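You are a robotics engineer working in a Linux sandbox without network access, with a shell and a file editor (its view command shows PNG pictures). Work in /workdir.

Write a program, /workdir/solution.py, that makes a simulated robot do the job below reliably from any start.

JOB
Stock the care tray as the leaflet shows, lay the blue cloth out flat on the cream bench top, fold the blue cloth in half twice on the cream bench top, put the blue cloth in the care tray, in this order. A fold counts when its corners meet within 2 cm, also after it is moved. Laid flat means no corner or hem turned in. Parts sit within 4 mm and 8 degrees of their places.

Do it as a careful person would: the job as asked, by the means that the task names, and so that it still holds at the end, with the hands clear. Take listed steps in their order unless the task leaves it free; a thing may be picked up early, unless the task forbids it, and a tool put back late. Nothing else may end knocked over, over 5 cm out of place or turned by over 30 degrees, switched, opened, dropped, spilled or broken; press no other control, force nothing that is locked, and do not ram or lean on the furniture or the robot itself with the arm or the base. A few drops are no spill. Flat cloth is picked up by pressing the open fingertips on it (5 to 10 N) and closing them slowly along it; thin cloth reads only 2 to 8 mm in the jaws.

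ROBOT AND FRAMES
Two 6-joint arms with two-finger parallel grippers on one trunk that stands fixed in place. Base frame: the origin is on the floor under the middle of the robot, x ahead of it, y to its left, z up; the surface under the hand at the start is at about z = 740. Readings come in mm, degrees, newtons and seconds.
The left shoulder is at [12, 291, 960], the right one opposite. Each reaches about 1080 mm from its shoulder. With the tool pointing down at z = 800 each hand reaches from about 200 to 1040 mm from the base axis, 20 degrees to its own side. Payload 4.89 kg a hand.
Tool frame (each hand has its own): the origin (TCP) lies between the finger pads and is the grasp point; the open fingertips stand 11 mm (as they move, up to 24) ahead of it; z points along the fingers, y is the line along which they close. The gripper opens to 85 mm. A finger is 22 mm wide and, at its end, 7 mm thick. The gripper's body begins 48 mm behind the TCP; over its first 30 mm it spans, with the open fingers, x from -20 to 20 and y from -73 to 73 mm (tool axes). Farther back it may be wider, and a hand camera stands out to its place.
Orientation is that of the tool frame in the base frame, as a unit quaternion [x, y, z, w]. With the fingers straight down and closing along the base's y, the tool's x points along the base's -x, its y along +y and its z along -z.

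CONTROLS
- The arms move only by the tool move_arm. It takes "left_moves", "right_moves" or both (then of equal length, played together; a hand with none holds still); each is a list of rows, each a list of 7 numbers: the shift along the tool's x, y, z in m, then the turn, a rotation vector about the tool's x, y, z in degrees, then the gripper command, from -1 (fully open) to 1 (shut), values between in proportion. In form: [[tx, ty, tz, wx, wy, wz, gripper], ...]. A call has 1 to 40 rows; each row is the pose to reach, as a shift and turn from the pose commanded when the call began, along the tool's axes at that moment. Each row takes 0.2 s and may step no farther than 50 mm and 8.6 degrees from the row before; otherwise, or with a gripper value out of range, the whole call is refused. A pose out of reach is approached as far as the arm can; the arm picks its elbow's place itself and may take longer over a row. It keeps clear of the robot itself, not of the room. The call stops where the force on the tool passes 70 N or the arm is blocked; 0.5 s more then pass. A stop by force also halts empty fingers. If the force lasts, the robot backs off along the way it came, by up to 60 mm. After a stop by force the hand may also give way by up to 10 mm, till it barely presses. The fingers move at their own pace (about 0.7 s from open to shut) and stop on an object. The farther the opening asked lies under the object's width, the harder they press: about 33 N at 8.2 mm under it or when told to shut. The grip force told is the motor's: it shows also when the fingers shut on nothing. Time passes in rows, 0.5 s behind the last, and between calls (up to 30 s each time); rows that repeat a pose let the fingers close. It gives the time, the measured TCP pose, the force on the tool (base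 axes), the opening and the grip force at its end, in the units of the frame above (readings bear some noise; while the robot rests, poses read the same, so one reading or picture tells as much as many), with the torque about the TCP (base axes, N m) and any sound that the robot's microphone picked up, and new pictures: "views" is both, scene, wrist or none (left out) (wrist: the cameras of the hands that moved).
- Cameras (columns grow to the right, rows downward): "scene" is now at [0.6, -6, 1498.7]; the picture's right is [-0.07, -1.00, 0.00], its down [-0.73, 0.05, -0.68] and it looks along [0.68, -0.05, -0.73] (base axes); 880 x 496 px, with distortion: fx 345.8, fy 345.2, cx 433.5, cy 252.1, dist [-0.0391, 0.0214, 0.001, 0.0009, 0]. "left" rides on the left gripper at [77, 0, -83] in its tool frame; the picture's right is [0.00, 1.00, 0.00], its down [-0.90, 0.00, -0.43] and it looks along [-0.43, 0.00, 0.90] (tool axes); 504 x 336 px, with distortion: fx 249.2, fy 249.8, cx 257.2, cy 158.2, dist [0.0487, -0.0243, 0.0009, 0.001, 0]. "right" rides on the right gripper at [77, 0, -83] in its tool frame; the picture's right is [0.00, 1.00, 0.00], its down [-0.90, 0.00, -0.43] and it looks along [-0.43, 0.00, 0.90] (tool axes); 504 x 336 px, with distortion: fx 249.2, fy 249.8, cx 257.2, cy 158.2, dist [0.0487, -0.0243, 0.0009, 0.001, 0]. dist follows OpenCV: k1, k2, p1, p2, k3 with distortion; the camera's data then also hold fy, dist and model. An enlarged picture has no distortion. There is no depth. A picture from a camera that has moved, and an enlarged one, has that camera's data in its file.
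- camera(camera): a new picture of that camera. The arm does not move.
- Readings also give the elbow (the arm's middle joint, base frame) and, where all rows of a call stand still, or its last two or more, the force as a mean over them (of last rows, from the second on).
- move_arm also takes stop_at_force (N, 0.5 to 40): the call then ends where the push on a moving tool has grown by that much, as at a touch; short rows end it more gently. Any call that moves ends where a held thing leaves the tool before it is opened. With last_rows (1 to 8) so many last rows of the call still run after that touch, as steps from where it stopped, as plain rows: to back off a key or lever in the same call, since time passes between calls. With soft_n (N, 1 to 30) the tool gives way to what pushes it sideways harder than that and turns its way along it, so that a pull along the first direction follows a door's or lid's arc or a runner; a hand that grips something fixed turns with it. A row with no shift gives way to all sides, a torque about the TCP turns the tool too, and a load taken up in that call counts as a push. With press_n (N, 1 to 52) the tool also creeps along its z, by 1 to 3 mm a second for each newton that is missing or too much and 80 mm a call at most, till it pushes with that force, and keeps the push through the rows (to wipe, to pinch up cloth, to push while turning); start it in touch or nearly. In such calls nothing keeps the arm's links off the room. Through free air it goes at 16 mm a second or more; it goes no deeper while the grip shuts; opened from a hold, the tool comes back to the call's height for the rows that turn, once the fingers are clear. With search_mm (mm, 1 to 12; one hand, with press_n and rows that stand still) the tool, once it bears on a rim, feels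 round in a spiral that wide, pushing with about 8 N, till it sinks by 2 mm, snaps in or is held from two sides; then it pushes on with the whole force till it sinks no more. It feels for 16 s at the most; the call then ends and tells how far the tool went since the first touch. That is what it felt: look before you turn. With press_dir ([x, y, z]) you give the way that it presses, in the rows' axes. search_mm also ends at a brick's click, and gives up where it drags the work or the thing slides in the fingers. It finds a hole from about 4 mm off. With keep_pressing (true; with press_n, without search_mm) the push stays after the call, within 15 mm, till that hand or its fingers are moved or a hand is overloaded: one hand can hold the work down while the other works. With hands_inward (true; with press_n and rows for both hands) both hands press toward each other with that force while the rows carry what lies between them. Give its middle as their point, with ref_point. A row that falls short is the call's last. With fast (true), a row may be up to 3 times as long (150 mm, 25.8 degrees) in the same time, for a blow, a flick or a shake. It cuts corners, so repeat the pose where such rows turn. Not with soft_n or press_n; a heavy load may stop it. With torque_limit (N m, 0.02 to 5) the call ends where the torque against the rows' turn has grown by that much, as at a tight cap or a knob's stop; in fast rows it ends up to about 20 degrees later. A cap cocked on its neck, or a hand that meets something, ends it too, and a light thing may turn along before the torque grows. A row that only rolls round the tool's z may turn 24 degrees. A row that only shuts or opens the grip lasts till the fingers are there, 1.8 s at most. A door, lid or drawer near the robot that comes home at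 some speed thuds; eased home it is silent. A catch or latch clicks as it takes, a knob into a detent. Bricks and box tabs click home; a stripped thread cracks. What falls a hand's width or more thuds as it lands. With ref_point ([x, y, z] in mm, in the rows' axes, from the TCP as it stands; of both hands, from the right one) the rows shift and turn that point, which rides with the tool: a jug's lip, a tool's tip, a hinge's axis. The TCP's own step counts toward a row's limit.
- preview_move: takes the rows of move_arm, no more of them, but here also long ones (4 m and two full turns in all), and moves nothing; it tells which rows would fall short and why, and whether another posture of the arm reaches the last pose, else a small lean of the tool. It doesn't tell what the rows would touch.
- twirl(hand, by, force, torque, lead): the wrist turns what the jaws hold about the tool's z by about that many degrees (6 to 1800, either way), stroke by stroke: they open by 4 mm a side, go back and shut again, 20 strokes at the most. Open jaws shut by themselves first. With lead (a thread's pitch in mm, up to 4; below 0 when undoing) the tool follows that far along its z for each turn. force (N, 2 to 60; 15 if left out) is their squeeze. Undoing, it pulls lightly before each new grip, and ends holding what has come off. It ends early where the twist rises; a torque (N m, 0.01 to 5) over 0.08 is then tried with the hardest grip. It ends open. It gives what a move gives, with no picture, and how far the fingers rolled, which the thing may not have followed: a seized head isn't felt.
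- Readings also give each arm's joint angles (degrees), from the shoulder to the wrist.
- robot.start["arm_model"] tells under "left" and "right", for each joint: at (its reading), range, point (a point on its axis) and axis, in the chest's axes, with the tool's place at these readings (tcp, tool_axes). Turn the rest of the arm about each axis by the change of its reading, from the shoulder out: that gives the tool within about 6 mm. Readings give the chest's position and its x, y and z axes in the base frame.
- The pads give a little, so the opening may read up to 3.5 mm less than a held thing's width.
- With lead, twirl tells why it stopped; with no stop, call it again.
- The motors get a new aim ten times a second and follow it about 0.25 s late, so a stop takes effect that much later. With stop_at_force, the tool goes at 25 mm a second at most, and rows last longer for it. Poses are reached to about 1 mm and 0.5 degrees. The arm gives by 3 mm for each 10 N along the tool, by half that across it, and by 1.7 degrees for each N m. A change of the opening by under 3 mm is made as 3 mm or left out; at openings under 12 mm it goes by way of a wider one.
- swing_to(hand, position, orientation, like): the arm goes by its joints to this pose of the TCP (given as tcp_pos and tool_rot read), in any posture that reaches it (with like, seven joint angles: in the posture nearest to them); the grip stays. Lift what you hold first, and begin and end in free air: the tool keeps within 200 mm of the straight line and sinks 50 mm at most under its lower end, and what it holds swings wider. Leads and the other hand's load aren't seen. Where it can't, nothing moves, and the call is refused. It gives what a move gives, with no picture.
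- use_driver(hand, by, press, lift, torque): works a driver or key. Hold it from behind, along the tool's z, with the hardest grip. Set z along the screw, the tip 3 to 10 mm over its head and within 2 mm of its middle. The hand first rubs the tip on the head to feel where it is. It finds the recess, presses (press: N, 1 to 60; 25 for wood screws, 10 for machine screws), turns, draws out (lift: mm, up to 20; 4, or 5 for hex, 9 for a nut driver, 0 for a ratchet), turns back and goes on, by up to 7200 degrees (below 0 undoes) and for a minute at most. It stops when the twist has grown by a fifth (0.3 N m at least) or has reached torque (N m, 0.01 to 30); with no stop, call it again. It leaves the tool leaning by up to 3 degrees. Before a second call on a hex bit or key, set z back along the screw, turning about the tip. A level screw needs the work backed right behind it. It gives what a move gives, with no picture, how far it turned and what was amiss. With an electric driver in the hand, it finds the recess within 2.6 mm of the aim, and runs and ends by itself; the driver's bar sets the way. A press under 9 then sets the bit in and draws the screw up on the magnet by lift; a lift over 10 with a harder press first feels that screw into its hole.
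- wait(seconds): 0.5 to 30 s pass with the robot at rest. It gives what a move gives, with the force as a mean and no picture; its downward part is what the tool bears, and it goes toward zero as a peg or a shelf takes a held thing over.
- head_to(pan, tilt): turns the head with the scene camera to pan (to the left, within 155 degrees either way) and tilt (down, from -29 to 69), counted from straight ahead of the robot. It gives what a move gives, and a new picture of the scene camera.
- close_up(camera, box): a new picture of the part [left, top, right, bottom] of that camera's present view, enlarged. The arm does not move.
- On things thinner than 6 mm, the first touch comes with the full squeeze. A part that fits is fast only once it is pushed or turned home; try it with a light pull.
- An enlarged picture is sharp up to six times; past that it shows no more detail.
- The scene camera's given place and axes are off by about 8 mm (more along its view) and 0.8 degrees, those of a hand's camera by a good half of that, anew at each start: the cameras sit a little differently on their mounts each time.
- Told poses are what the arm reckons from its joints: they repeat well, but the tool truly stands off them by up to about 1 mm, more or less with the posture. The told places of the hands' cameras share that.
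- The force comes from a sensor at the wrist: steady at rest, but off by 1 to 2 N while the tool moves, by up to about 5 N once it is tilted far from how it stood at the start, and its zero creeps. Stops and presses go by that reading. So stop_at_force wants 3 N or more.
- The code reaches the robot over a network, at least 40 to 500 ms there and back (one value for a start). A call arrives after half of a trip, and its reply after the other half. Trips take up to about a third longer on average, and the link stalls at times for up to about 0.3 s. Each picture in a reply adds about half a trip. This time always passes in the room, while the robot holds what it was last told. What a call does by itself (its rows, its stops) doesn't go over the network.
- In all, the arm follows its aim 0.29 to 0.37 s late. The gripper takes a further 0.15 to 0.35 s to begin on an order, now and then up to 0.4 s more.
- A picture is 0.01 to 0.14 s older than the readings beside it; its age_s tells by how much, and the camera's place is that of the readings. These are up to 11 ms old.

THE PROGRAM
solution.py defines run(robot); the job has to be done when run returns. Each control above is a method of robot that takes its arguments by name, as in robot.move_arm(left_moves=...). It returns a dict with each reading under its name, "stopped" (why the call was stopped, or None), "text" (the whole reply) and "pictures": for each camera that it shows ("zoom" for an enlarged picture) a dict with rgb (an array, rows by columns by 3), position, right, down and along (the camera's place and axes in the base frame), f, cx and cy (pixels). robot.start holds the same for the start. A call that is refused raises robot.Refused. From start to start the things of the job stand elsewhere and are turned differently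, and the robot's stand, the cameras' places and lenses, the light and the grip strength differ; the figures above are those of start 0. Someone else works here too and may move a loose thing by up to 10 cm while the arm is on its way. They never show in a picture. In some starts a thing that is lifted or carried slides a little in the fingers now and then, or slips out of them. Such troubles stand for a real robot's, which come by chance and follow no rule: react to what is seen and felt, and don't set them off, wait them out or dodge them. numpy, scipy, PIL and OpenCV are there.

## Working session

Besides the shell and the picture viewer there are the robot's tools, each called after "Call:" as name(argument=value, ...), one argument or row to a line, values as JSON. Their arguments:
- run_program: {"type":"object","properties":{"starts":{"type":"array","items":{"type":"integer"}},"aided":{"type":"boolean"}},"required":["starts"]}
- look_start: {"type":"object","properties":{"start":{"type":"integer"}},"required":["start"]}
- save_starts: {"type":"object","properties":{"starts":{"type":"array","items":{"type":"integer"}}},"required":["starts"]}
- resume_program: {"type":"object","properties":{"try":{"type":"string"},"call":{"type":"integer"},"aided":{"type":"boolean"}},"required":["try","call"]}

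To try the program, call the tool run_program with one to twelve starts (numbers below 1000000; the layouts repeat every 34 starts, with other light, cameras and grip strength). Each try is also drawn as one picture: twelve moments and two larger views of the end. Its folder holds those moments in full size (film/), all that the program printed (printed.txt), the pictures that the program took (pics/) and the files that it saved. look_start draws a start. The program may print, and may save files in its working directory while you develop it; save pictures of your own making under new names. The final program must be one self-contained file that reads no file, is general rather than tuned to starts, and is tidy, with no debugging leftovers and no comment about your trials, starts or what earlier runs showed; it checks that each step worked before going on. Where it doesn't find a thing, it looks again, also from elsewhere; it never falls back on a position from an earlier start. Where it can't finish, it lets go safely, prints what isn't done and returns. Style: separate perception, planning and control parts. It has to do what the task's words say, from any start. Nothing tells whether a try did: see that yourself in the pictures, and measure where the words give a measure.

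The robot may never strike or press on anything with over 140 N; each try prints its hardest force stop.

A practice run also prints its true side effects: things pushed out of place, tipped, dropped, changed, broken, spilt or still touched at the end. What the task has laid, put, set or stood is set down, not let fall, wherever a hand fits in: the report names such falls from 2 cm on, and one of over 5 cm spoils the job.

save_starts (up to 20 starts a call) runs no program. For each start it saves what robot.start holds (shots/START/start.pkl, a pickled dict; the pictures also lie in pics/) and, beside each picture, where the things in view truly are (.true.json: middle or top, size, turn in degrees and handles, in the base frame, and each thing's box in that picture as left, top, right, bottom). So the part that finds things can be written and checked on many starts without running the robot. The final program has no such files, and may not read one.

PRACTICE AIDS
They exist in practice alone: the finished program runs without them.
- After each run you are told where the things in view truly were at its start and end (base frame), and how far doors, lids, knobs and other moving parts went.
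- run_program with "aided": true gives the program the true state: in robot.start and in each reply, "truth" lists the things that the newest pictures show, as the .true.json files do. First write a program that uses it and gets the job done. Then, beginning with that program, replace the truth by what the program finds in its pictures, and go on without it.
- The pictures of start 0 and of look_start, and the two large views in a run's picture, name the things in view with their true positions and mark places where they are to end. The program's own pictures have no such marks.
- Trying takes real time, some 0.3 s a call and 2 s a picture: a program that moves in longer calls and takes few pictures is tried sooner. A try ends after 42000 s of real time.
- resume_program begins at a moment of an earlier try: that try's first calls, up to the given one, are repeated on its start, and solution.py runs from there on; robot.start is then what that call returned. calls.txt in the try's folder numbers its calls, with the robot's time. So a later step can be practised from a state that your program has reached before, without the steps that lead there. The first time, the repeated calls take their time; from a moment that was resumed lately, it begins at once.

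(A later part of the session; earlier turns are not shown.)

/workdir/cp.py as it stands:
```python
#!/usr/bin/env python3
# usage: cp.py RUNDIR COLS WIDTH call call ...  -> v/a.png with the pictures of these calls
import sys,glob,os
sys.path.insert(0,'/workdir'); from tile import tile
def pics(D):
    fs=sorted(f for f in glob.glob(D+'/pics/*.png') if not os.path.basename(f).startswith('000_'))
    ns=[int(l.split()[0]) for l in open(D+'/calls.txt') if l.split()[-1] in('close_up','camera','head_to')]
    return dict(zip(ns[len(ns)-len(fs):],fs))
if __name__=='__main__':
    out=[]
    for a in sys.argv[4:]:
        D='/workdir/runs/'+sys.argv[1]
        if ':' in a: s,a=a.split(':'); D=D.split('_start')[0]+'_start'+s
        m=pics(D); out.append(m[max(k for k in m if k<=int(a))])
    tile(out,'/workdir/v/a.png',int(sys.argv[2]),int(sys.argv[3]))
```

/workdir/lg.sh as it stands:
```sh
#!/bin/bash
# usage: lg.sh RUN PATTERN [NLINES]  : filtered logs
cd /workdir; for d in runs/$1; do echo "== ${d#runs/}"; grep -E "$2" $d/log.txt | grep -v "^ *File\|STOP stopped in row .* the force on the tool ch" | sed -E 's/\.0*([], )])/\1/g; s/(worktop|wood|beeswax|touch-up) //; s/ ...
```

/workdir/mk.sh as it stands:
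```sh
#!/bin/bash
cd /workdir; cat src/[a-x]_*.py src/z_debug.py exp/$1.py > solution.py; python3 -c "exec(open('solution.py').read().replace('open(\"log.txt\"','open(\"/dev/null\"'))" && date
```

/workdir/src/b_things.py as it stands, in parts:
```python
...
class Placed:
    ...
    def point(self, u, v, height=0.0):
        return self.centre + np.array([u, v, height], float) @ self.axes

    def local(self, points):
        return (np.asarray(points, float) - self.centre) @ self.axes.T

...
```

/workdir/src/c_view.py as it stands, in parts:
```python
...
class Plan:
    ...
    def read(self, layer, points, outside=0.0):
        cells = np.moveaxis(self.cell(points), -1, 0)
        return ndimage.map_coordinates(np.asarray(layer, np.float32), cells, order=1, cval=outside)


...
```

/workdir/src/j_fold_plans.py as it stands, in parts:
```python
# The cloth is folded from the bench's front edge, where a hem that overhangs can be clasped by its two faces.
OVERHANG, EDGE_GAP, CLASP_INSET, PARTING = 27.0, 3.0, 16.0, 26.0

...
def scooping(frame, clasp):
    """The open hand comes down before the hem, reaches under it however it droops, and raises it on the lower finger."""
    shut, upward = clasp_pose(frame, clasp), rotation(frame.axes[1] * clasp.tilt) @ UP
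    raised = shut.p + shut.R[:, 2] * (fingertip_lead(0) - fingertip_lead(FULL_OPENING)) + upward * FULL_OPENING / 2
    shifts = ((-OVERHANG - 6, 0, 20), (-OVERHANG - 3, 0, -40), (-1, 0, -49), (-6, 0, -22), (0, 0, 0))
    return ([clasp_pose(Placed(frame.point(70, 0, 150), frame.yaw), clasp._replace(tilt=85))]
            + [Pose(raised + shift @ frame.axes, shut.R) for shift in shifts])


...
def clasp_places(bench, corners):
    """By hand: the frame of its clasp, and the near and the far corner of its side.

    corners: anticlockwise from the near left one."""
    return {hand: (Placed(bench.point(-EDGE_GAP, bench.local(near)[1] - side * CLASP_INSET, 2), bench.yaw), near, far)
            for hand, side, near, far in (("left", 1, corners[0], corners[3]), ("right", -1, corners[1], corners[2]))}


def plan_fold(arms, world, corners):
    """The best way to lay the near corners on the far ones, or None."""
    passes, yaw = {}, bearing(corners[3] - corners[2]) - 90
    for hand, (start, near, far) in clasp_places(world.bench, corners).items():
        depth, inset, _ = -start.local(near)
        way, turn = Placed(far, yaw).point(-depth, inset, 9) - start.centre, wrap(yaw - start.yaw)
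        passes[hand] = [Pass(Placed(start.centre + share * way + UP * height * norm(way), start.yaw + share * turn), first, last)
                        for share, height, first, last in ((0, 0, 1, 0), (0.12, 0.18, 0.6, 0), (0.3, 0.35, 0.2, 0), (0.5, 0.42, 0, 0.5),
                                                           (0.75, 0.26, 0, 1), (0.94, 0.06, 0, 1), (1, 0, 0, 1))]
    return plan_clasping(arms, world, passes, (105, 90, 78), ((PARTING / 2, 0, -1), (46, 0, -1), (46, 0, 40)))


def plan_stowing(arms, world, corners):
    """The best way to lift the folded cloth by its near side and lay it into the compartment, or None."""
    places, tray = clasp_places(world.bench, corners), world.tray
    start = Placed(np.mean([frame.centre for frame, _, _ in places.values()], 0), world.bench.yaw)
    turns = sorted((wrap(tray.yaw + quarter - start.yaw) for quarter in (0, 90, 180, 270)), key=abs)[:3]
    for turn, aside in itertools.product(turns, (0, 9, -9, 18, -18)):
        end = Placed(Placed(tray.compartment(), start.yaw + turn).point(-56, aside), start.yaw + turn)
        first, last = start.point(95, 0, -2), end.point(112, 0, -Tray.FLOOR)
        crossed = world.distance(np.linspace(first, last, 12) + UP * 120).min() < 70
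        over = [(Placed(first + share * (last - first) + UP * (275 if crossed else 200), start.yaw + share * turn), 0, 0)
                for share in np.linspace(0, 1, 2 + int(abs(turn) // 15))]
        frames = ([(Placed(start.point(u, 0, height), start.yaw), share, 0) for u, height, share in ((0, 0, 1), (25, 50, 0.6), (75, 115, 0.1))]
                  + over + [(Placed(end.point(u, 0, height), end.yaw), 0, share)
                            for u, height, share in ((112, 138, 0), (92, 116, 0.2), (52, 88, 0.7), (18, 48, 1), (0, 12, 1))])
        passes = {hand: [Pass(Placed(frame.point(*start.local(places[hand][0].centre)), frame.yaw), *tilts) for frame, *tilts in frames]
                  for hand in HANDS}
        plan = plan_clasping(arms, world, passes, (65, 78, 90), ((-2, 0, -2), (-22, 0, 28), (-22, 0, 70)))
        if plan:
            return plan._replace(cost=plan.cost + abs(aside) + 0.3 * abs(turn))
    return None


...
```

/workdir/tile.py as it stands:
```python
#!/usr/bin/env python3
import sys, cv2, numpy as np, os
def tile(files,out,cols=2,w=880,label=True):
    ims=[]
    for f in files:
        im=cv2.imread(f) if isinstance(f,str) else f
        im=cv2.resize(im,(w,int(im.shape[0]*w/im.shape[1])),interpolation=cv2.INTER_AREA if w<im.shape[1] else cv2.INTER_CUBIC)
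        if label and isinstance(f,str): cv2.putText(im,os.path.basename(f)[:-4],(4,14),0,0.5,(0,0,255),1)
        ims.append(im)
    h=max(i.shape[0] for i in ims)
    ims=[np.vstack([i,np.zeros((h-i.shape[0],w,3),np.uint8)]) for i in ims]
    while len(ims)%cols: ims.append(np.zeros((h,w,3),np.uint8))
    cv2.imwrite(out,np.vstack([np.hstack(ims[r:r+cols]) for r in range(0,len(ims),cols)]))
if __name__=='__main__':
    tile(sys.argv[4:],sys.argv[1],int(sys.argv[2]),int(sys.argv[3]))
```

```bash
cd /workdir && cat src/i_cloth_plans.py; cat sh.py tp.sh; ls runs | tail -22
```

```text
PINCH_OPENING = 44.0
HALF = CLOTH_SIDE / 2
UPRIGHT = (0, 8, -8, 16, -16, 24, -24, 32, -32)

# How cloth is moved. profile: its way down, as how far before the end and how high the fingertips are;
# twists: by how much a hand's yaw may differ from the best one; pitches: those that a hand may take.
Style = namedtuple("Style", "profile opening twists pitches")
TRAIL = Style(((440, 395), (390, 350), (35, 22)), 48.0, (0, 30, -30, 60, -60, 90), UPRIGHT)
SPREAD = Style(((345, 275), (275, 215), (30, 21)), PINCH_OPENING, (0, 20, -20, 45, -45, 70, -70), UPRIGHT)


def fingertips_at(point, axes, opening=0.0):
    """The pose whose fingertips are over the point, with their lowest edge at its height."""
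    lead, lean = fingertip_lead(opening), axes[2, 0]
    middle = (lead - 4) * axes[:, 2] - 4 * np.clip(lean * 10, -1, 1) * axes[:, 0]
    lowest = 11 * abs(lean) + (opening / 2 + 7) * abs(axes[2, 1]) - lead * axes[2, 2]
    return Pose(at(point - middle, point[2] + lowest), axes)


def pinch_pose(arm, world, point, yaw, opening=PINCH_OPENING, pitches=UPRIGHT):
    """Both fingertips level at the point, with the first of the pitches that the arm allows. None if none does."""
    for pitch in pitches:
        pose = fingertips_at(point, tool_axes(yaw, pitch), opening)
        if (min(arm.slack(pose), arm.slack(Pose(pose.p + UP * 50, pose.R))) > 8
                and world.clearance(arm.spheres(pose, opening)) > 4):
            return pose
    return None


def air_pose(arm, point, axes, most=44):
    """The fingertips at the point, with these axes or leaning farther outward."""
    for lean in range(0, most + 1, 4):
        pose = fingertips_at(point, leaned(axes, bearing(point - arm.base), lean) if lean else axes)
        if arm.slack(pose) > 8:
            return pose
    return None


def lean_of(pose):
    return math.degrees(math.acos(min(1.0, -pose.R[2, 2])))


def things_margin(world, points):
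    return np.minimum(world.tray.footprint_distance(points), world.distance(points + UP * 15))


def clear_way(arms, world, stations):
    """Whether the hands can go through their stations in step."""
    def clear(poses):
        spheres = [arms[hand].spheres(pose, 20.0) for hand, pose in zip(stations, poses)]
        return ((len(spheres) == 1 or gap_between(*spheres) > 8) and min(map(world.clearance, spheres)) > 3
                and min(arms[hand].slack(pose) for hand, pose in zip(stations, poses)) > 1)

    def between(hand):
        return (pose for leg in zip(stations[hand], stations[hand][1:]) for pose in arms[hand].between(*leg, 5)[:-1])

    return (all(map(all, stations.values())) and all(map(clear, zip(*stations.values())))
            and all(map(clear, zip(*map(between, stations)))))


def laying(arms, world, holds, ends, toward, profile):
    """Stations that lift held cloth and lay it down, moving toward a bearing. None if there is no way.

    holds: the hands' present poses; ends: the last places of their fingertips, with their axes there."""
    stations, back, top = {}, heading(toward + 180), profile[0][1]
    starts = {hand: at(end.p + back * profile[0][0], BENCH_Z + top) for hand, end in ends.items()}
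    route = np.mean([np.linspace(holds[hand].p, starts[hand], 5) for hand in ends], 0)
    crossing = world.tray.footprint_distance(route).min() < 10
    for hand, end in ends.items():
        arm, now = arms[hand], holds[hand]
        if crossing:
            rise = [air_pose(arm, at(now.p, BENCH_Z + top + 110), now.R),
                    air_pose(arm, at(now.p + 2 * starts[hand], 3 * (BENCH_Z + top + 110)) / 3, end.R)]
        else:
            rise = [air_pose(arm, at((2 * now.p + starts[hand]) / 3, max(now.p[2], BENCH_Z + 0.75 * top)), now.R)]
        down = [air_pose(arm, end.p + back * before + UP * height, end.R) for before, height in profile]
        stations[hand] = [now] + rise + down + [fingertips_at(end.p + UP * 2, end.R)]
    return stations if clear_way(arms, world, stations) else None


def strain(arm, pose):
    return lean_of(pose) + 0.03 * abs(wrap(yaw_of(pose.R) - arm.facing(pose)))


def hand_ways(arm, world, pinch, end, style):
    """Costs, pinching poses and ends for one hand, the best first; it may face into the cloth or away from it."""
    ways = []
    for twist, turn in itertools.product(style.twists, (0, 180)):
        hold = pinch_pose(arm, world, pinch.point, pinch.inward + twist + turn, style.opening, style.pitches)
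        for slip in style.twists if hold else ():
            last = pinch_pose(arm, world, end.point, end.inward + twist + turn + slip, style.opening, style.pitches)
            if last:
                cost = strain(arm, hold) + strain(arm, last) + 0.6 * (abs(twist) + abs(slip)) + 0.02 * turn
                ways.append((cost, hold, Pose(end.point, last.R)))
                break
    return sorted(ways, key=lambda way: way[0])[:4]


def plan_lay(arms, world, pinches, ends, toward, style):
    """The best way to pinch the cloth and lay it down: its cost and the hands' stations, or None."""
    ways = itertools.product(*(hand_ways(arms[hand], world, pinches[hand], ends[hand], style) for hand in pinches))
    for chosen in sorted(ways, key=lambda chosen: sum(way[0] for way in chosen)):
        costs, holds, lasts = (dict(zip(pinches, each)) for each in zip(*chosen))
        stations = laying(arms, world, holds, lasts, toward, style.profile)
        if stations:
            return sum(costs.values()), stations
    return None


def free_margin(world, points):
    """How far the points are from the bench's edges and from all things on it."""
    return np.minimum(world.bench.inset(points), things_margin(world, points))


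def stretch_for(arm, points, yaw):
    """A cost that grows where the arm has to lean to pinch at the points with this yaw."""
    reach = (points - arm.base) * (1, 1, 0)
    distance = np.linalg.norm(reach, axis=-1)
    return 0.02 * distance + 0.3 * np.maximum(distance - 870, 0) / np.maximum(abs(reach @ heading(yaw)) / distance, 0.2)


def hem_ends(site, way, span=CLOTH_SIDE - 24, shift=0.0):
    """Where the hands end when they lay the cloth on the site moving along its u (way 1) or against it (-1)."""
    return {hand: Pinch(site.point(way * (HALF - 12), side * span / 2 + shift), site.yaw + bearing((-way, -side)))
            for hand, side in (("left", 1), ("right", -1))}


def plan_site(arms, world):
    """Where to spread the cloth: a square whose left side the left hand reaches, and its right side the right one."""
    centres = Plan.around(world.tray.centre, 560, BENCH_Z, 12.0).points.reshape(-1, 3)
    centres = centres[free_margin(world, centres) > HALF]
    border = np.array([(u, v, 0) for u in (-1, -0.5, 0, 0.5, 1) for v in (-1, -0.5, 0, 0.5, 1) if max(abs(u), abs(v)) == 1])
    run_up = np.array([(u, v, 0) for u in (-1.3, 1.3) for v in (-1, 0, 1)])
    options = []
    for yaw in world.bench.yaw + np.arange(-60, 61, 7.5):
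        axes = Placed((0, 0, 0), yaw).axes * HALF
        margin = np.minimum(free_margin(world, centres[:, None] + border @ axes).min(1),
                            things_margin(world, centres[:, None] + run_up @ axes).min(1) + 15)
        cost = 1.2 * np.maximum(55 - margin, 0) + 0.05 * abs(yaw) + sum(
            stretch_for(arms[hand], centres + np.array([way, side, 0]) @ axes, yaw + bearing((way, side)))
            for hand, side in (("left", 1), ("right", -1)) for way in (1, -1))
        options += [(cost[i], Placed(centres[i], yaw)) for i in np.flatnonzero(margin > 12)]
    for _, site in sorted(options, key=lambda option: option[0])[:120]:
        if all(plan_lay(arms, world, hem_ends(site, way), hem_ends(site, way), site.yaw + 90 - 90 * way,
                        SPREAD._replace(twists=(0,))) for way in (1, -1)):
            return site
    return None


def trail_lines(arms, world, site):
    """Ends and bearings for trailing the cloth so that one hand gets at its tip and the other at its sides."""
    ends = Plan.around(site.centre, 300, BENCH_Z, 20.0).points.reshape(-1, 3)
    shape = np.array([(0, 0, 0), (-270, -90, 0), (-270, 90, 0), (-400, 0, 0), (-140, -50, 0), (-140, 50, 0)])
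    options = []
    for toward in site.yaw + np.r_[-150:-29:15, 30:151:15]:
        points = ends[:, None] + shape @ Placed((0, 0, 0), toward).axes
        margin = free_margin(world, points).min(1)
        hand = "right" if wrap(toward - site.yaw) < 0 else "left"
        cost = (1.2 * np.maximum(55 - margin, 0) + stretch_for(arms[hand], ends, toward)
                + stretch_for(arms[OTHER[hand]], points[:, 1], toward + 70)
                + stretch_for(arms[OTHER[hand]], points[:, 2], toward - 70) + 0.1 * abs(abs(wrap(toward - site.yaw)) - 90)
                + 0.03 * np.linalg.norm(points[:, 4:].mean(1) - site.centre, axis=1))
        best = np.argmin(np.where(margin > 10, cost, 1e6))
        if margin[best] > 10:
            options.append((cost[best], ends[best], toward))
    return [option[1:] for option in sorted(options, key=lambda option: option[0])]


def bite(tip, depth=17.0):
    return Pinch(at(tip.point, BENCH_Z) + heading(tip.inward) * depth, tip.inward)


def plan_trail(arms, world, lines, pinch):
    """Stations for one hand that pinches the cloth and trails it out, or None."""
    for end, toward in lines[:6]:
        plans = [plan_lay(arms, world, {hand: pinch}, {hand: Pinch(end, toward + 180)}, toward, TRAIL) for hand in HANDS]
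        if any(plans):
            return min(filter(None, plans), key=lambda plan: plan[0])[1]
    return None


def plan_trail_on(arms, world, lines, hand, now):
    """Stations for a hand that holds the cloth already, or None."""
    for (end, toward), twist in itertools.product(lines, (0, 45, -45, 90, -90, 180)):
        last = pinch_pose(arms[hand], world, end, yaw_of(now.R) + twist)
        stations = last and laying(arms, world, {hand: now}, {hand: Pose(end, last.R)}, toward, TRAIL.profile)
        if stations:
            return stations
    return None


def plan_spread(arms, world, site, outline, tips):
    """Stations for both hands that take the cloth by two tips and lay it on the site, the same face up. Or None."""
    plans = []
    for left, right in (tips, tips[::-1]):
        across = left.point - right.point
        way = 1 if cross(across, outline.centre - right.point)[2] > 0 else -1
        pinches = {"left": bite(left), "right": bite(right)}
        ends = hem_ends(site, way, min(apart(pinches["left"].point, pinches["right"].point) - 6, CLOTH_SIDE))
        turn = abs(wrap(bearing(across) - site.yaw - 90))
        plan = turn < 125 and plan_lay(arms, world, pinches, ends, site.yaw + 90 - 90 * way, SPREAD)
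        if plan:
            plans.append((plan[0] + 0.1 * turn, plan[1]))
    return min(plans, key=lambda plan: plan[0])[1] if plans else None


# A place where the cloth was let go, and the belief that it is a corner.
Mark = namedtuple("Mark", "point belief")


def corner_beliefs(outline, marks):
    """For each tip, how likely it is a corner of the cloth, and whether the cloth was last held there."""
    beliefs = [max(np.interp(tip.angle, (70, 100, 112, 125, 148), (0.85, 0.7, 0.4, 0.15, 0.03)), tip.squareness)
               for tip in outline.tips]
    stale = [False] * len(beliefs)
    for mark in marks:
        distances = [apart(tip.point, mark.point) for tip in outline.tips]
        held, farthest = np.argmin(distances), np.argmax(distances)
        if distances[held] < 50:
            beliefs[held], stale[held] = max(mark.belief, outline.tips[held].squareness), True
        if len(marks) == 1:
            beliefs[farthest] = max(beliefs[farthest], 0.9)
            beliefs[held] = 0.95 if distances[farthest] > 340 else min(beliefs[held], 0.3)
    return beliefs, stale


def choose_tips(outline, marks, missed, restart, rng):
    """What to take the cloth by next, the best first: two tips or one, each with the belief that it is a corner.

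    missed: places where a pinch got nothing; restart: whether to let it hang from one tip in any case."""
    tips, (beliefs, stale) = list(outline.tips), corner_beliefs(outline, marks)
    heaped = outline.area < 0.3 * CLOTH_SIDE ** 2
    choices = [(0.1 * belief + 0.0002 * apart(tip.point, outline.centre) - 0.05 * stale[i], (i,))
               for i, (tip, belief) in enumerate(zip(tips, beliefs))]
    for i, j in () if heaped or restart else itertools.combinations(range(len(tips)), 2):
        span = apart(tips[i].point, tips[j].point)
        bulge = min(outline.bulge(tips[i], tips[j]), outline.bulge(tips[j], tips[i]))
        low, high = sorted((beliefs[i], beliefs[j]))
        hem = np.interp(span, (200, 270, 300, 320), (0.3, 1, 1, 0)) * np.interp(bulge, (12, 40), (1, 0.5))
        hem *= 0.7 + 0.3 * min(tips[i].squareness, tips[j].squareness)
        rough = np.interp(span, (170, 250, 340, 370), (0, 1, 1, 0)) * np.interp(bulge, (15, 60), (1, 0.8))
        choices.append((high * (low * hem + 0.25 * (1 - low) * rough) * (0.3 if stale[i] and stale[j] else 1), (i, j)))
    if len(marks) == 1 and any(stale):
        head = stale.index(True)
        tail = max(tips, key=lambda tip: apart(tip.point, tips[head].point))
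        # Hems near the tail of a trailed cloth lie beyond its side corners, which a pinch would crease.
        for tip in (outline.edge(tail.index + way * 80) for way in (1, -1)) if beliefs[head] > 0.9 else ():
            choices.append((np.interp(apart(tip.point, tips[head].point), (280, 330), (0.26, 0.36)), (head, len(tips))))
            tips, beliefs = tips + [tip], beliefs + [0.02]
    ranked = sorted(choices, key=lambda choice: -choice[0] * rng.uniform(0.93, 1.07) * 0.3 ** sum(
        apart(tips[i].point, place) < 30 for i in choice[1] for place in missed))
    return [[(tips[i], beliefs[i]) for i in chosen] for merit, chosen in ranked if merit > 0]


def square_on(first, last):
    """The two other corners of the flat cloth that lies to the left of the hem from first to last."""
    hem = Placed((first + last) / 2, bearing(last - first))
    return hem.point(HALF, CLOTH_SIDE), hem.point(-HALF, CLOTH_SIDE)


def sliding_ways(arm, world, first, last):
    """Costs and poses for shut fingertips that slide from one point to another."""
    ways, far = [], max((first, last), key=lambda point: apart(point, arm.base))
    for turn in (0, 30, -30, 60, -60):
        pose = pinch_pose(arm, world, far, bearing(far - arm.base) + turn, 0.0)
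        if pose:
            ways.append((strain(arm, pose) + 0.05 * apart(far, arm.base), [fingertips_at(end, pose.R) for end in (first, last)]))
    return sorted(ways, key=lambda way: way[0])[:2]


def plan_smoothing(arms, world, corners, side, pull):
    """Stations for two fingertips that draw the corners of one side out to a square, and on by pull. Or None."""
    pair = [corners[side], corners[(side + 1) % 4]]
    goals = square_on(corners[(side + 2) % 4], corners[(side + 3) % 4])
    outward = bearing(goals[1] - goals[0]) - 90
    lines = []
    for corner, goal, way in zip(pair, goals, (-1, 1)):
        spot = corner - heading(outward + 45 * way) * 25
        end = spot + goal - corner + heading(outward) * pull + heading(outward + 90 * way)
        if free_margin(world, end + corner - spot) < 4:
            return None
        lines.append((spot, end))
    options = []
    for order in (lines, lines[::-1]):
        for left, right in itertools.product(*(sliding_ways(arms[hand], world, *line) for hand, line in zip(HANDS, order))):
            options.append((left[0] + right[0], {"left": left[1], "right": right[1]}))
    return next((stations for _, stations in sorted(options, key=lambda option: option[0])
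                 if clear_way(arms, world, stations)), None)


def smoothing_order(corners, first, done):
    """The sides in the order in which to draw them. first: a place near the best one; done: bearings drawn so far."""
    def cost(side):
        a, b, c, d = np.roll(corners, -side, 0)
        slack = CLOTH_SIDE - min(apart(a, d), apart(b, c), apart(a, b))
        repeats = sum(abs(wrap(bearing(b - a) - each)) < 40 for each in done)
        return 12 * repeats - slack - 15 * (first is not None and apart((a + b) / 2, first) < 80)

    return sorted(range(4), key=cost)
#!/usr/bin/env python3
# usage: sh.py RUN STARTS(comma) SLICE COLS WIDTH [crop]
import sys,glob,numpy as np,cv2
from tile import tile
n=int(sys.argv[4]); fs=[]; c=int(sys.argv[6]) if len(sys.argv)>6 else 0
for s in sys.argv[2].split(','):
    f=eval('sorted(glob.glob("runs/%s_start%s/cl_*.png"))[%s]'%(sys.argv[1],s,sys.argv[3])); ims=[cv2.imread(x) for x in f]
    if c: ims=[np.ascontiguousarray(i[c:-c,c:-c]) for i in ims]
    if ims: cv2.putText(ims[0],'S'+s,(4,ims[0].shape[0]-10),0,1.3,(0,160,0),3)
    fs+=ims+[np.zeros((480,480,3),np.uint8)]*(-len(f)%n)
tile(fs,'v/a.png',n,int(sys.argv[5]),label=False)
#!/bin/bash
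# usage: tp.sh COLS WIDTH RUN... : tiles pictures named in PIC lines and plan views
cd /workdir; rm -f v/a.png; python3 - "$@" <<'P'
import sys,glob,re; sys.path.insert(0,'/workdir')
from cp import pics; from tile import tile
out=[]
for r in sys.argv[3:]:
  for D in sorted(glob.glob('runs/'+r+'*')):
    m=pics(D); L=open(D+'/log.txt').read().split('\n'); last=int(open(D+'/calls.txt').read().strip().split('\n')[-1].split()[0])
    n=max(int(x) for l in L for x in re.findall(r'^ *\d+ #(\d+)',l)); base=last-n; k=0
    for l in L:
        t=l.split()
        if len(t)>3 and t[2]=='PIC': out.append(m[max(c for c in m if c<=int(t[3])+base)])
        if len(t)>3 and t[2]=='TRUE':
            k+=1
            if k>1: out.append(D+'/cl_%02d.png'%k)
tile(out,'v/a.png',int(sys.argv[1]),int(sys.argv[2]))
P
043_start1
044_start1
045_start1
046_start0
046_start1
046_start10
046_start11
046_start2
046_start3
046_start4
046_start5
046_start6
046_start7
046_start8
046_start9
047_start10
048_start10
049_start10
050_start10
051_start10
052_start10
053_start10
```

```bash
cd /workdir && W=260 ./lg.sh '05[13]*' 'GAP|CLASP|clasped|down|at \[|hang|drift' 60; ls runs/053_start10 | head -50; cat old/src_midline/j_fold_plans.py | head -120
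```

```text
== 051_start10
476 #9 GAP fold1 ((9 [-6,7,0]) (7 [-4,6,2])) sil [146,295,146,296] [134,293,145,296] 5.83 0.52
476 #9 at [[58,205,9],[349,211,1],[355,204,1],[62,199,7]]
496 #18 GAP shifted ((8 [-5,6,1]) (8 [-6,6,0])) sil [147,295,145,290] [134,294,139,292] 5.66 0.51
513 #27 clasped ((2.10 [1.8,1.2,7.1] [0.8,-0.4,2.6]) (2.30 [1.1,2,1.6] [0,0.5,1.2]))
513 #29 PIC 29 clasped [[-19,203,24],[264,199,1],[270,194,1],[-14,198,18]]
513 #31 PIC 31 clasped [[-19,203,24],[264,199,1],[270,194,1],[-14,198,18]]
521 #37 PIC 37 down [[265,204,29],[270,198,2],[273,194,1],[262,199,25]] (2.10 2.30)
535 #46 GAP fold2 14 [0,1,2,3] [[-12,-7,0],[-10,-10,0],[-7,-5,2]] sil [152,141,148,147] [140,138,149,145] 9.44 0.26
561 #55 GAP turned 15 [2,0,1,3] [[-13,7,1],[-4,-3,2],[-7,2,5]] sil [150,152,148,144] [147,143,145,148] 8.52 0.26
== 053_start10
485 #29 GAP shifted ((275 [275,4,2]) (291 [-6,291,2])) sil [289,278,290,295] [286,273,290,293] 3.34 0.99
505 #40 CLASP 24.6 [[-1,331],[-4,45],[264,56],[257,342]] true [[-11,42,-27],[-6,332,-27],[259,345,3],[267,55,1]]
522 #48 clasped ((1.70 [0.3,0.3,0.3]) (1.70 [0,1.7,-0.9])) [[-6,42,12],[-1,322,6],[259,344,3],[262,53,1]]
526 #50 PIC 50 drift [1,-1,0] [[179,52,77],[173,328,68],[259,344,3],[263,53,1]]
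526 #51 PIC 51 drift [-2.5,-2.5,0] [[179,52,77],[173,328,68],[259,344,3],[263,53,1]]
528 #53 down [[238,53,17],[232,330,10],[259,344,4],[265,53,1]]
540 #59 GAP fold ((24 [-10,-17,14]) (16 [-10,1,12])) sil [291,143,295,146] [292,137,301,129] 7.14 0.51
540 #59 at [[258,54,13],[249,326,17],[259,343,3],[268,53,1]]
566 #70 GAP shifted ((18 [-1,12,13]) (30 [-23,19,6])) sil [143,295,146,292] [137,296,136,290] 5.16 0.51
589 #84 CLASP 13.9 [[-17,177],[-25,56],[266,36],[267,173]] true [[-31,55,5],[242,53,10],[267,35,4],[-2,40,-21]]
605 #92 clasped ((2.30 [0.1,1.6,2.2]) (2.30 [1.1,1.9,-0.9])) [[-27,59,27],[240,52,10],[267,35,4],[-1,42,1]]
609 #94 PIC 94 drift [1,-1,0] [[180,52,102],[241,52,10],[267,35,4],[177,35,65]]
609 #95 PIC 95 drift [-1,-1.5,0] [[180,52,102],[241,52,10],[267,35,4],[177,34,65]]
611 #97 down [[241,49,42],[246,44,11],[274,37,4],[234,33,6]]
623 #103 GAP fold 45 [2,0,1,3] [[6,10,6],[-22,-0,11],[-36,-0,18]] sil [145,141,151,146] [130,142,148,154] 9.58 0.26
623 #103 at [[288,47,9],[260,37,14],[282,37,3],[246,37,21]]
648 #114 GAP shifted 52 [2,0,1,3] [[9,-6,3],[12,23,11],[15,42,22]] sil [142,145,145,144] [144,139,145,141] 6.43 0.25
671 #128 CLASP 20.1 [[-28,188],[-19,44],[115,50],[112,194]] true [[-19,43,-1],[-20,69,-6],[-12,48,-25],[-20,93,17]]
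688 #136 clasped ((3.60 [1.5,0.9,5.8]) (4 [0.9,2.4,2.2])) [[-13,45,17],[-12,78,18],[1,52,6],[-4,95,21]]
695 #139 PIC 139 hang [[0,-76,-10],[2,-42,-10],[-1,-68,-27],[5,-23,-16]]
698 #142 PIC 142 hang [[2,-76,-10],[4,-43,-10],[5,-67,-26],[11,-25,-12]]
709 #148 GAP stow 56 [2,0,1,3] [[23,-13,3],[19,20,8],[28,42,12]] sil [144,144,142,158] [139,137,139,154] 10 0.26
calls.txt
cl_01.npy
cl_01.png
cl_02.npy
cl_02.png
cl_03.npy
cl_03.png
cl_04.npy
cl_04.png
cl_05.npy
cl_05.png
cl_06.npy
cl_06.png
cl_07.npy
cl_07.png
cl_08.npy
cl_08.png
cl_09.npy
cl_09.png
cl_10.npy
cl_10.png
cl_11.npy
cl_11.png
film
film.png
gap_03.pkl
gap_05.pkl
gap_06.pkl
gap_08.pkl
gap_09.pkl
gap_11.pkl
log.txt
pics
printed.txt
solution.py


# How two hands carry a hanging cloth as one: at what height of the fingertips, and its way down as in Style;
# how wide they open for the pinch and how hard they press for it.
Drape = namedtuple("Drape", "height profile opening force")
FIRST_FOLD = Drape(165.0, ((200, 150), (150, 110), (30, 25), (0, 5)), 40.0, 14)
SECOND_FOLD = Drape(165.0, ((200, 150), (150, 110), (30, 27), (0, 9)), 46.0, 14)
STOW = Drape(215.0, ((150, 160), (140, 125), (25, 27), (0, 9)), 44.0, 20)
PAIR_PITCHES = (0, 8, -8, 14, -14, 20, -20, 26, -26, 32, -32, 38, -38)

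# Both hands at their pinches, each by hand: the places of the fingertips, and the poses.
Hold = namedtuple("Hold", "cost points poses")
# stations: the hands' poses from the pinch on; place: the frame where the pinched line ends, its u the way they go.
Draping = namedtuple("Draping", "cost stations place")


def pair_holds(arms, world, pinches, opening):
    """The ways in which the two hands can pinch at the two places side by side, the easiest first."""
    holds = []
    for order in (pinches, pinches[::-1]):
        options, points = [], {hand: pinch.point for hand, pinch in zip(HANDS, order)}
        for hand, pinch in zip(HANDS, order):
            poses = [pinch_pose(arms[hand], world, pinch.point, pinch.inward + turn, opening, (pitch,))
                     for turn in (0, 180) for pitch in PAIR_PITCHES]
            options.append([(strain(arms[hand], pose) + 0.02 * lean_of(pose) ** 2, pose, arms[hand].spheres(pose, opening))
                            for pose in poses if pose])
        kinds = {}
        for left, right in sorted(itertools.product(*options), key=lambda pair: pair[0][0] + pair[1][0]):
            alike = kinds.setdefault((round(yaw_of(left[1].R)), round(yaw_of(right[1].R))), [])
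            if len(alike) < 4 and gap_between(left[2], right[2]) > 12:
                alike.append(Hold(left[0] + right[0], points, {"left": left[1], "right": right[1]}))
        holds += itertools.chain(*kinds.values())
    return sorted(holds, key=lambda hold: hold.cost)


def drape_frames(first, last, style):
    """From over the frame of the pinch across, and down along the last frame's u."""
    start, turn = at(last.point(-style.profile[0][0], 0), BENCH_Z), wrap(last.yaw - first.yaw)
    shares = np.linspace(0, 1, 2 + int(abs(turn) // 15))
    return ([Placed(first.centre + share * (start - first.centre) + UP * style.height, first.yaw + share * turn)
             for share in shares] + [Placed(last.point(-before, 0, height), last.yaw) for before, height in style.profile])


def carried_along(arm, point, axes, first, frames, most=24):
    """The poses of a hand that rides on a frame from the first on, and its greatest added lean. None if out of reach."""
    poses, added = [], 0.0
    for frame in frames[::-1]:
        turn = frame.axes.T @ first.axes
        pose = air_pose(arm, frame.centre + turn @ (point - first.centre), turn @ axes, most)
        if pose is None:
            return None
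        poses.insert(0, pose)
        added = max(added, math.degrees(math.acos(min(1.0, pose.R[:, 2] @ turn @ axes[:, 2]))))
    return poses, added


def plan_drape(arms, world, holds, line, place, style, tries=6):
    """The best way to take the cloth by one of the holds along a line and lay it down at the place, or None."""
    options = []
    for hold, flip in itertools.product(holds, (0, 180)):
        first = Placed(line.centre, line.yaw + flip)
        turn = abs(wrap(place.yaw - first.yaw))
        if turn < 125:
            frames, rides = drape_frames(first, place, style), {}
            for hand in HANDS:
                rides[hand] = all(rides.values()) and carried_along(arms[hand], hold.points[hand], hold.poses[hand].R, first, frames)
            if all(rides.values()):
                options.append(Draping(hold.cost + 0.1 * turn + 1.5 * sum(ride[1] for ride in rides.values()),
                                       {hand: [hold.poses[hand]] + rides[hand][0] for hand in HANDS}, place))
    options.sort(key=lambda option: option.cost)
    return next((option for option in options[:tries] if clear_way(arms, world, option.stations)), None)


def line_pinches(line, length, insets=(15.0, 15.0)):
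    """Places near the ends of a line that runs along its frame's v."""
    return [Pinch(line.point(0, side * (length / 2 - inset)), line.yaw - side * 90) for side, inset in zip((1, -1), insets)]


def askew(arms, frame):
    """By how much the frame's v is off lying squarely before both arms."""
    handy = bearing(sum(unit(at(frame.centre - arm.base)) for arm in arms.values()))
    return abs(wrap(2 * (frame.yaw - handy))) / 2


def fold_places(arms, world, near, length, skew):
    """Frames for the spine of a fold of this length, with room for the cloth behind it, the best first.

    skew: by how much the spine should lie askew before the arms."""
    centres = Plan.around(near, 330, BENCH_Z, 15.0).points.reshape(-1, 3)
    centres = centres[free_margin(world, centres) > 30]
    shape = np.array([(u, v * length / 2, 0) for u in (18, -55, 18 - HALF, -190) for v in (-1, -0.5, 0, 0.5, 1)])
    options = []
    for yaw in range(0, 360, 15):
        points = centres[:, None] + shape @ Placed((0, 0, 0), yaw).axes
        margin = np.minimum(free_margin(world, points[:, :15]).min(1), things_margin(world, points[:, 15:]).min(1) + 10)
        reach = np.max([np.linalg.norm((points[:, 7] - arm.base)[:, :2], axis=1) for arm in arms.values()], 0)
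        cost = (0.5 * np.maximum(60 - margin, 0) + 0.15 * np.maximum(reach - 700, 0)
                + 0.02 * np.linalg.norm(points[:, 7] - near, axis=1) + 1e6 * (margin < 15))
        for _ in range(4):
            best = np.argmin(cost)
            if cost[best] < 1e6:
                frame = Placed(centres[best], yaw)
                options.append((cost[best] + 0.3 * abs(askew(arms, frame) - skew), frame))
                cost = cost + 1e6 * (np.linalg.norm(centres - centres[best], axis=1) < 40)
    return sorted(options, key=lambda option: option[0])


def plan_fold(arms, world, line, pinches, places, style, cost_after):
    """The best way to fold the cloth along the line, or None. cost_after rates a place for the next step."""
    holds, plans = pair_holds(arms, world, pinches, style.opening), []
    for cost, place in places if holds else ():
        plan = plan_drape(arms, world, holds[:12], line, place, style)
        if plan:
            plans.append(plan._replace(cost=plan.cost + cost + cost_after(place)))
            if sum(each.cost < UNWORKABLE for each in plans) == 4:
                break
    return min(plans, key=lambda plan: plan.cost, default=None)


UNWORKABLE = 1000.0
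```

```bash
cd /workdir && python3 - <<'P'
import re
p='src/j_fold_plans.py'; s=open(p).read()
s=s.replace("OVERHANG, EDGE_GAP, CLASP_INSET, PARTING = 27.0, 3.0, 16.0, 26.0","OVERHANG, EDGE_GAP, CLASP_INSET, PARTING = 16.0, 2.0, 12.0, 26.0")
s=s.replace("shifts = ((-OVERHANG - 6, 0, 20), (-OVERHANG - 3, 0, -40), (-1, 0, -49), (-6, 0, -22), (0, 0, 0))","shifts = ((-OVERHANG - 12, 0, 20), (-OVERHANG - 8, 0, -20), (-1, 0, -32), (-1, 0, -16), (0, 0, 0))")
s=s.replace("bench.local(near)[1] - side * CLASP_INSET, 2)","bench.local(near)[1] - side * CLASP_INSET, -2)")
s=s.replace("((0, 0, 1, 0), (0.12, 0.18, 0.6, 0)","((0, 0, 1, 0), (0, 0.025, 1, 0), (0.12, 0.18, 0.6, 0)")
s=s.replace("first, last = start.point(95, 0, -2)","first, last = start.point(95, 0, 2)")
s=s.replace("((0, 0, 1), (25, 50, 0.6)","((0, 0, 1), (0, 7, 1), (25, 50, 0.6)")
open(p,'w').write(s)
P
./res.sh g1 046_start10
```

```text
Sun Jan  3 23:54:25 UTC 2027
```

Call:
resume_program(
  try="046_start10",
  call=312,
  aided=true,
)

```text
start 10: the program ran to its end; ended at 703 s after 151 calls; force stops 0; side effects: none; picture: runs/054_start10/film.png
truly, at the start (base frame, mm): care tray middle [647.0, -115.0, 760.0], turned -86.0 degrees; worktop oil bottle middle [798.0, -370.0, 793.0], turned -179.0 degrees; wood soap bottle middle [849.0, -128.0, 789.0], turned 134.0 degrees; beeswax jar middle [635.0, -391.0, 766.0], turned -161.0 degrees; touch-up stick middle [869.0, -188.0, 775.0], turned -147.0 degrees; touch-up pen middle [809.0, -35.0, 776.0], turned -96.0 degrees; blue cloth middle [681.0, 215.0, 757.0], its own corners [[636.0, 325.0, 741.0], [649.0, 232.0, 746.0], [786.0, 138.0, 741.0], [610.0, 160.0, 741.0]], 25% lying open; cream bench top top [880.0, 50.0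, 740.0], turned -90.0 degrees; care tray top [644.0, -70.0, 746.0], turned -86.0 degrees
truly, at the end (base frame, mm): care tray middle [647.0, -115.0, 760.0], turned -86.0 degrees; worktop oil bottle middle [731.0, -214.0, 799.0], turned -87.0 degrees; wood soap bottle middle [680.0, -218.0, 795.0], turned -82.0 degrees; beeswax jar middle [624.0, -222.0, 772.0], turned -84.0 degrees; touch-up stick middle [566.0, -201.0, 781.0], turned -177.0 degrees; touch-up pen middle [569.0, -252.0, 782.0], turned -76.0 degrees; blue cloth middle [615.0, -60.0, 751.0], its own corners [[555.0, -144.0, 754.0], [547.0, -124.0, 755.0], [544.0, -124.0, 755.0], [572.0, -117.0, 762.0]], 27% lying open; cream bench top top [880.0, 50.0, 740.0], turned -90.0 degrees; care tray top [644.0, -69.0, 746.0], turned -86.0 degrees
```

```bash
cd /workdir && W=260 ./lg.sh '054*' 'GAP|CLASP|clasped|down|at \[|hang|drift|Trouble|Error' 60; ./tp.sh 4 400 054
```

```text
== 054_start10
481 #29 GAP shifted ((278 [278,2,3]) (290 [-3,290,3])) sil [290,280,291,295] [284,276,290,293] 3.48 1.00
504 #43 CLASP 24.6 [[-16,330],[-15,46],[276,59],[269,343]] true [[-16,43,-6],[-16,334,-8],[270,346,4],[279,56,1]]
519 #51 clasped ((1.70 [1,1.5,1.3]) (1.70 [0.7,2.1,0.2])) [[-21,44,19],[-18,326,17],[266,342,4],[270,53,1]]
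523 #53 PIC 53 drift [-2,-4.5,0] [[196,52,100],[196,329,95],[267,342,4],[270,53,1]]
523 #54 PIC 54 drift [-8,-5.5,0] [[196,52,100],[196,330,95],[267,342,4],[270,53,1]]
525 #56 down [[254,52,33],[258,329,31],[272,341,4],[273,51,1]]
537 #62 GAP fold ((11 [7,-8,0]) (15 [14,1,4])) sil [291,147,297,141] [289,136,303,142] 10.5 0.51
537 #62 at [[287,52,5],[281,333,3],[274,341,3],[273,51,1]]
564 #73 GAP shifted ((14 [0,-13,4]) (9 [-8,-4,1])) sil [149,296,142,291] [136,302,143,290] 9.11 0.51
586 #87 CLASP 11.9 [[-17,183],[-15,42],[276,43],[281,178]] true [[-16,38,-1],[269,36,4],[277,41,3],[-7,53,-13]]
602 #95 clasped ((2.30 [1.6,2,7.7]) (2.10 [1.8,1.8,3])) [[-23,49,23],[257,37,4],[264,41,4],[-8,72,10]]
606 #97 PIC 97 drift [-15,3,0] [[197,50,100],[256,38,4],[263,41,4],[197,73,81]]
606 #98 PIC 98 drift [-15,-1.5,0] [[197,50,100],[256,38,4],[263,41,4],[197,73,81]]
608 #100 down [[248,50,36],[258,37,3],[264,40,4],[248,73,17]]
619 #106 GAP fold 31 [1,2,0,3] [[6,2,0],[20,4,4],[5,26,17]] sil [145,142,151,150] [139,139,149,149] 4.86 0.26
619 #106 at [[279,41,7],[259,37,3],[265,39,3],[264,63,20]]
644 #117 GAP shifted 25 [2,1,0,3] [[-2,6,1],[2,-14,3],[13,2,18]] sil [143,148,152,148] [141,151,145,141] 5.79 0.26
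666 #131 CLASP 18.1 [[-16,189],[-18,41],[123,49],[126,190]] true [[-19,40,3],[-22,60,-3],[-18,55,-7],[-9,56,19]]
682 #139 clasped ((3.10 [0.9,2,7.4]) (2.70 [1.6,1.2,4.3])) [[-24,49,25],[-25,69,25],[-21,62,21],[-10,71,15]]
688 #142 PIC 142 hang [[0,-65,5],[-0,-45,7],[0,-52,1],[2,-43,-13]]
692 #145 PIC 145 hang [[-1,-64,4],[-2,-44,6],[-0,-51,-0],[4,-43,-13]]
703 #151 GAP stow 33 [0,1,2,3] [[-8,20,1],[-11,20,1],[17,27,8]] sil [148,151,158,156] [147,142,157,144] 10.3 0.28
```

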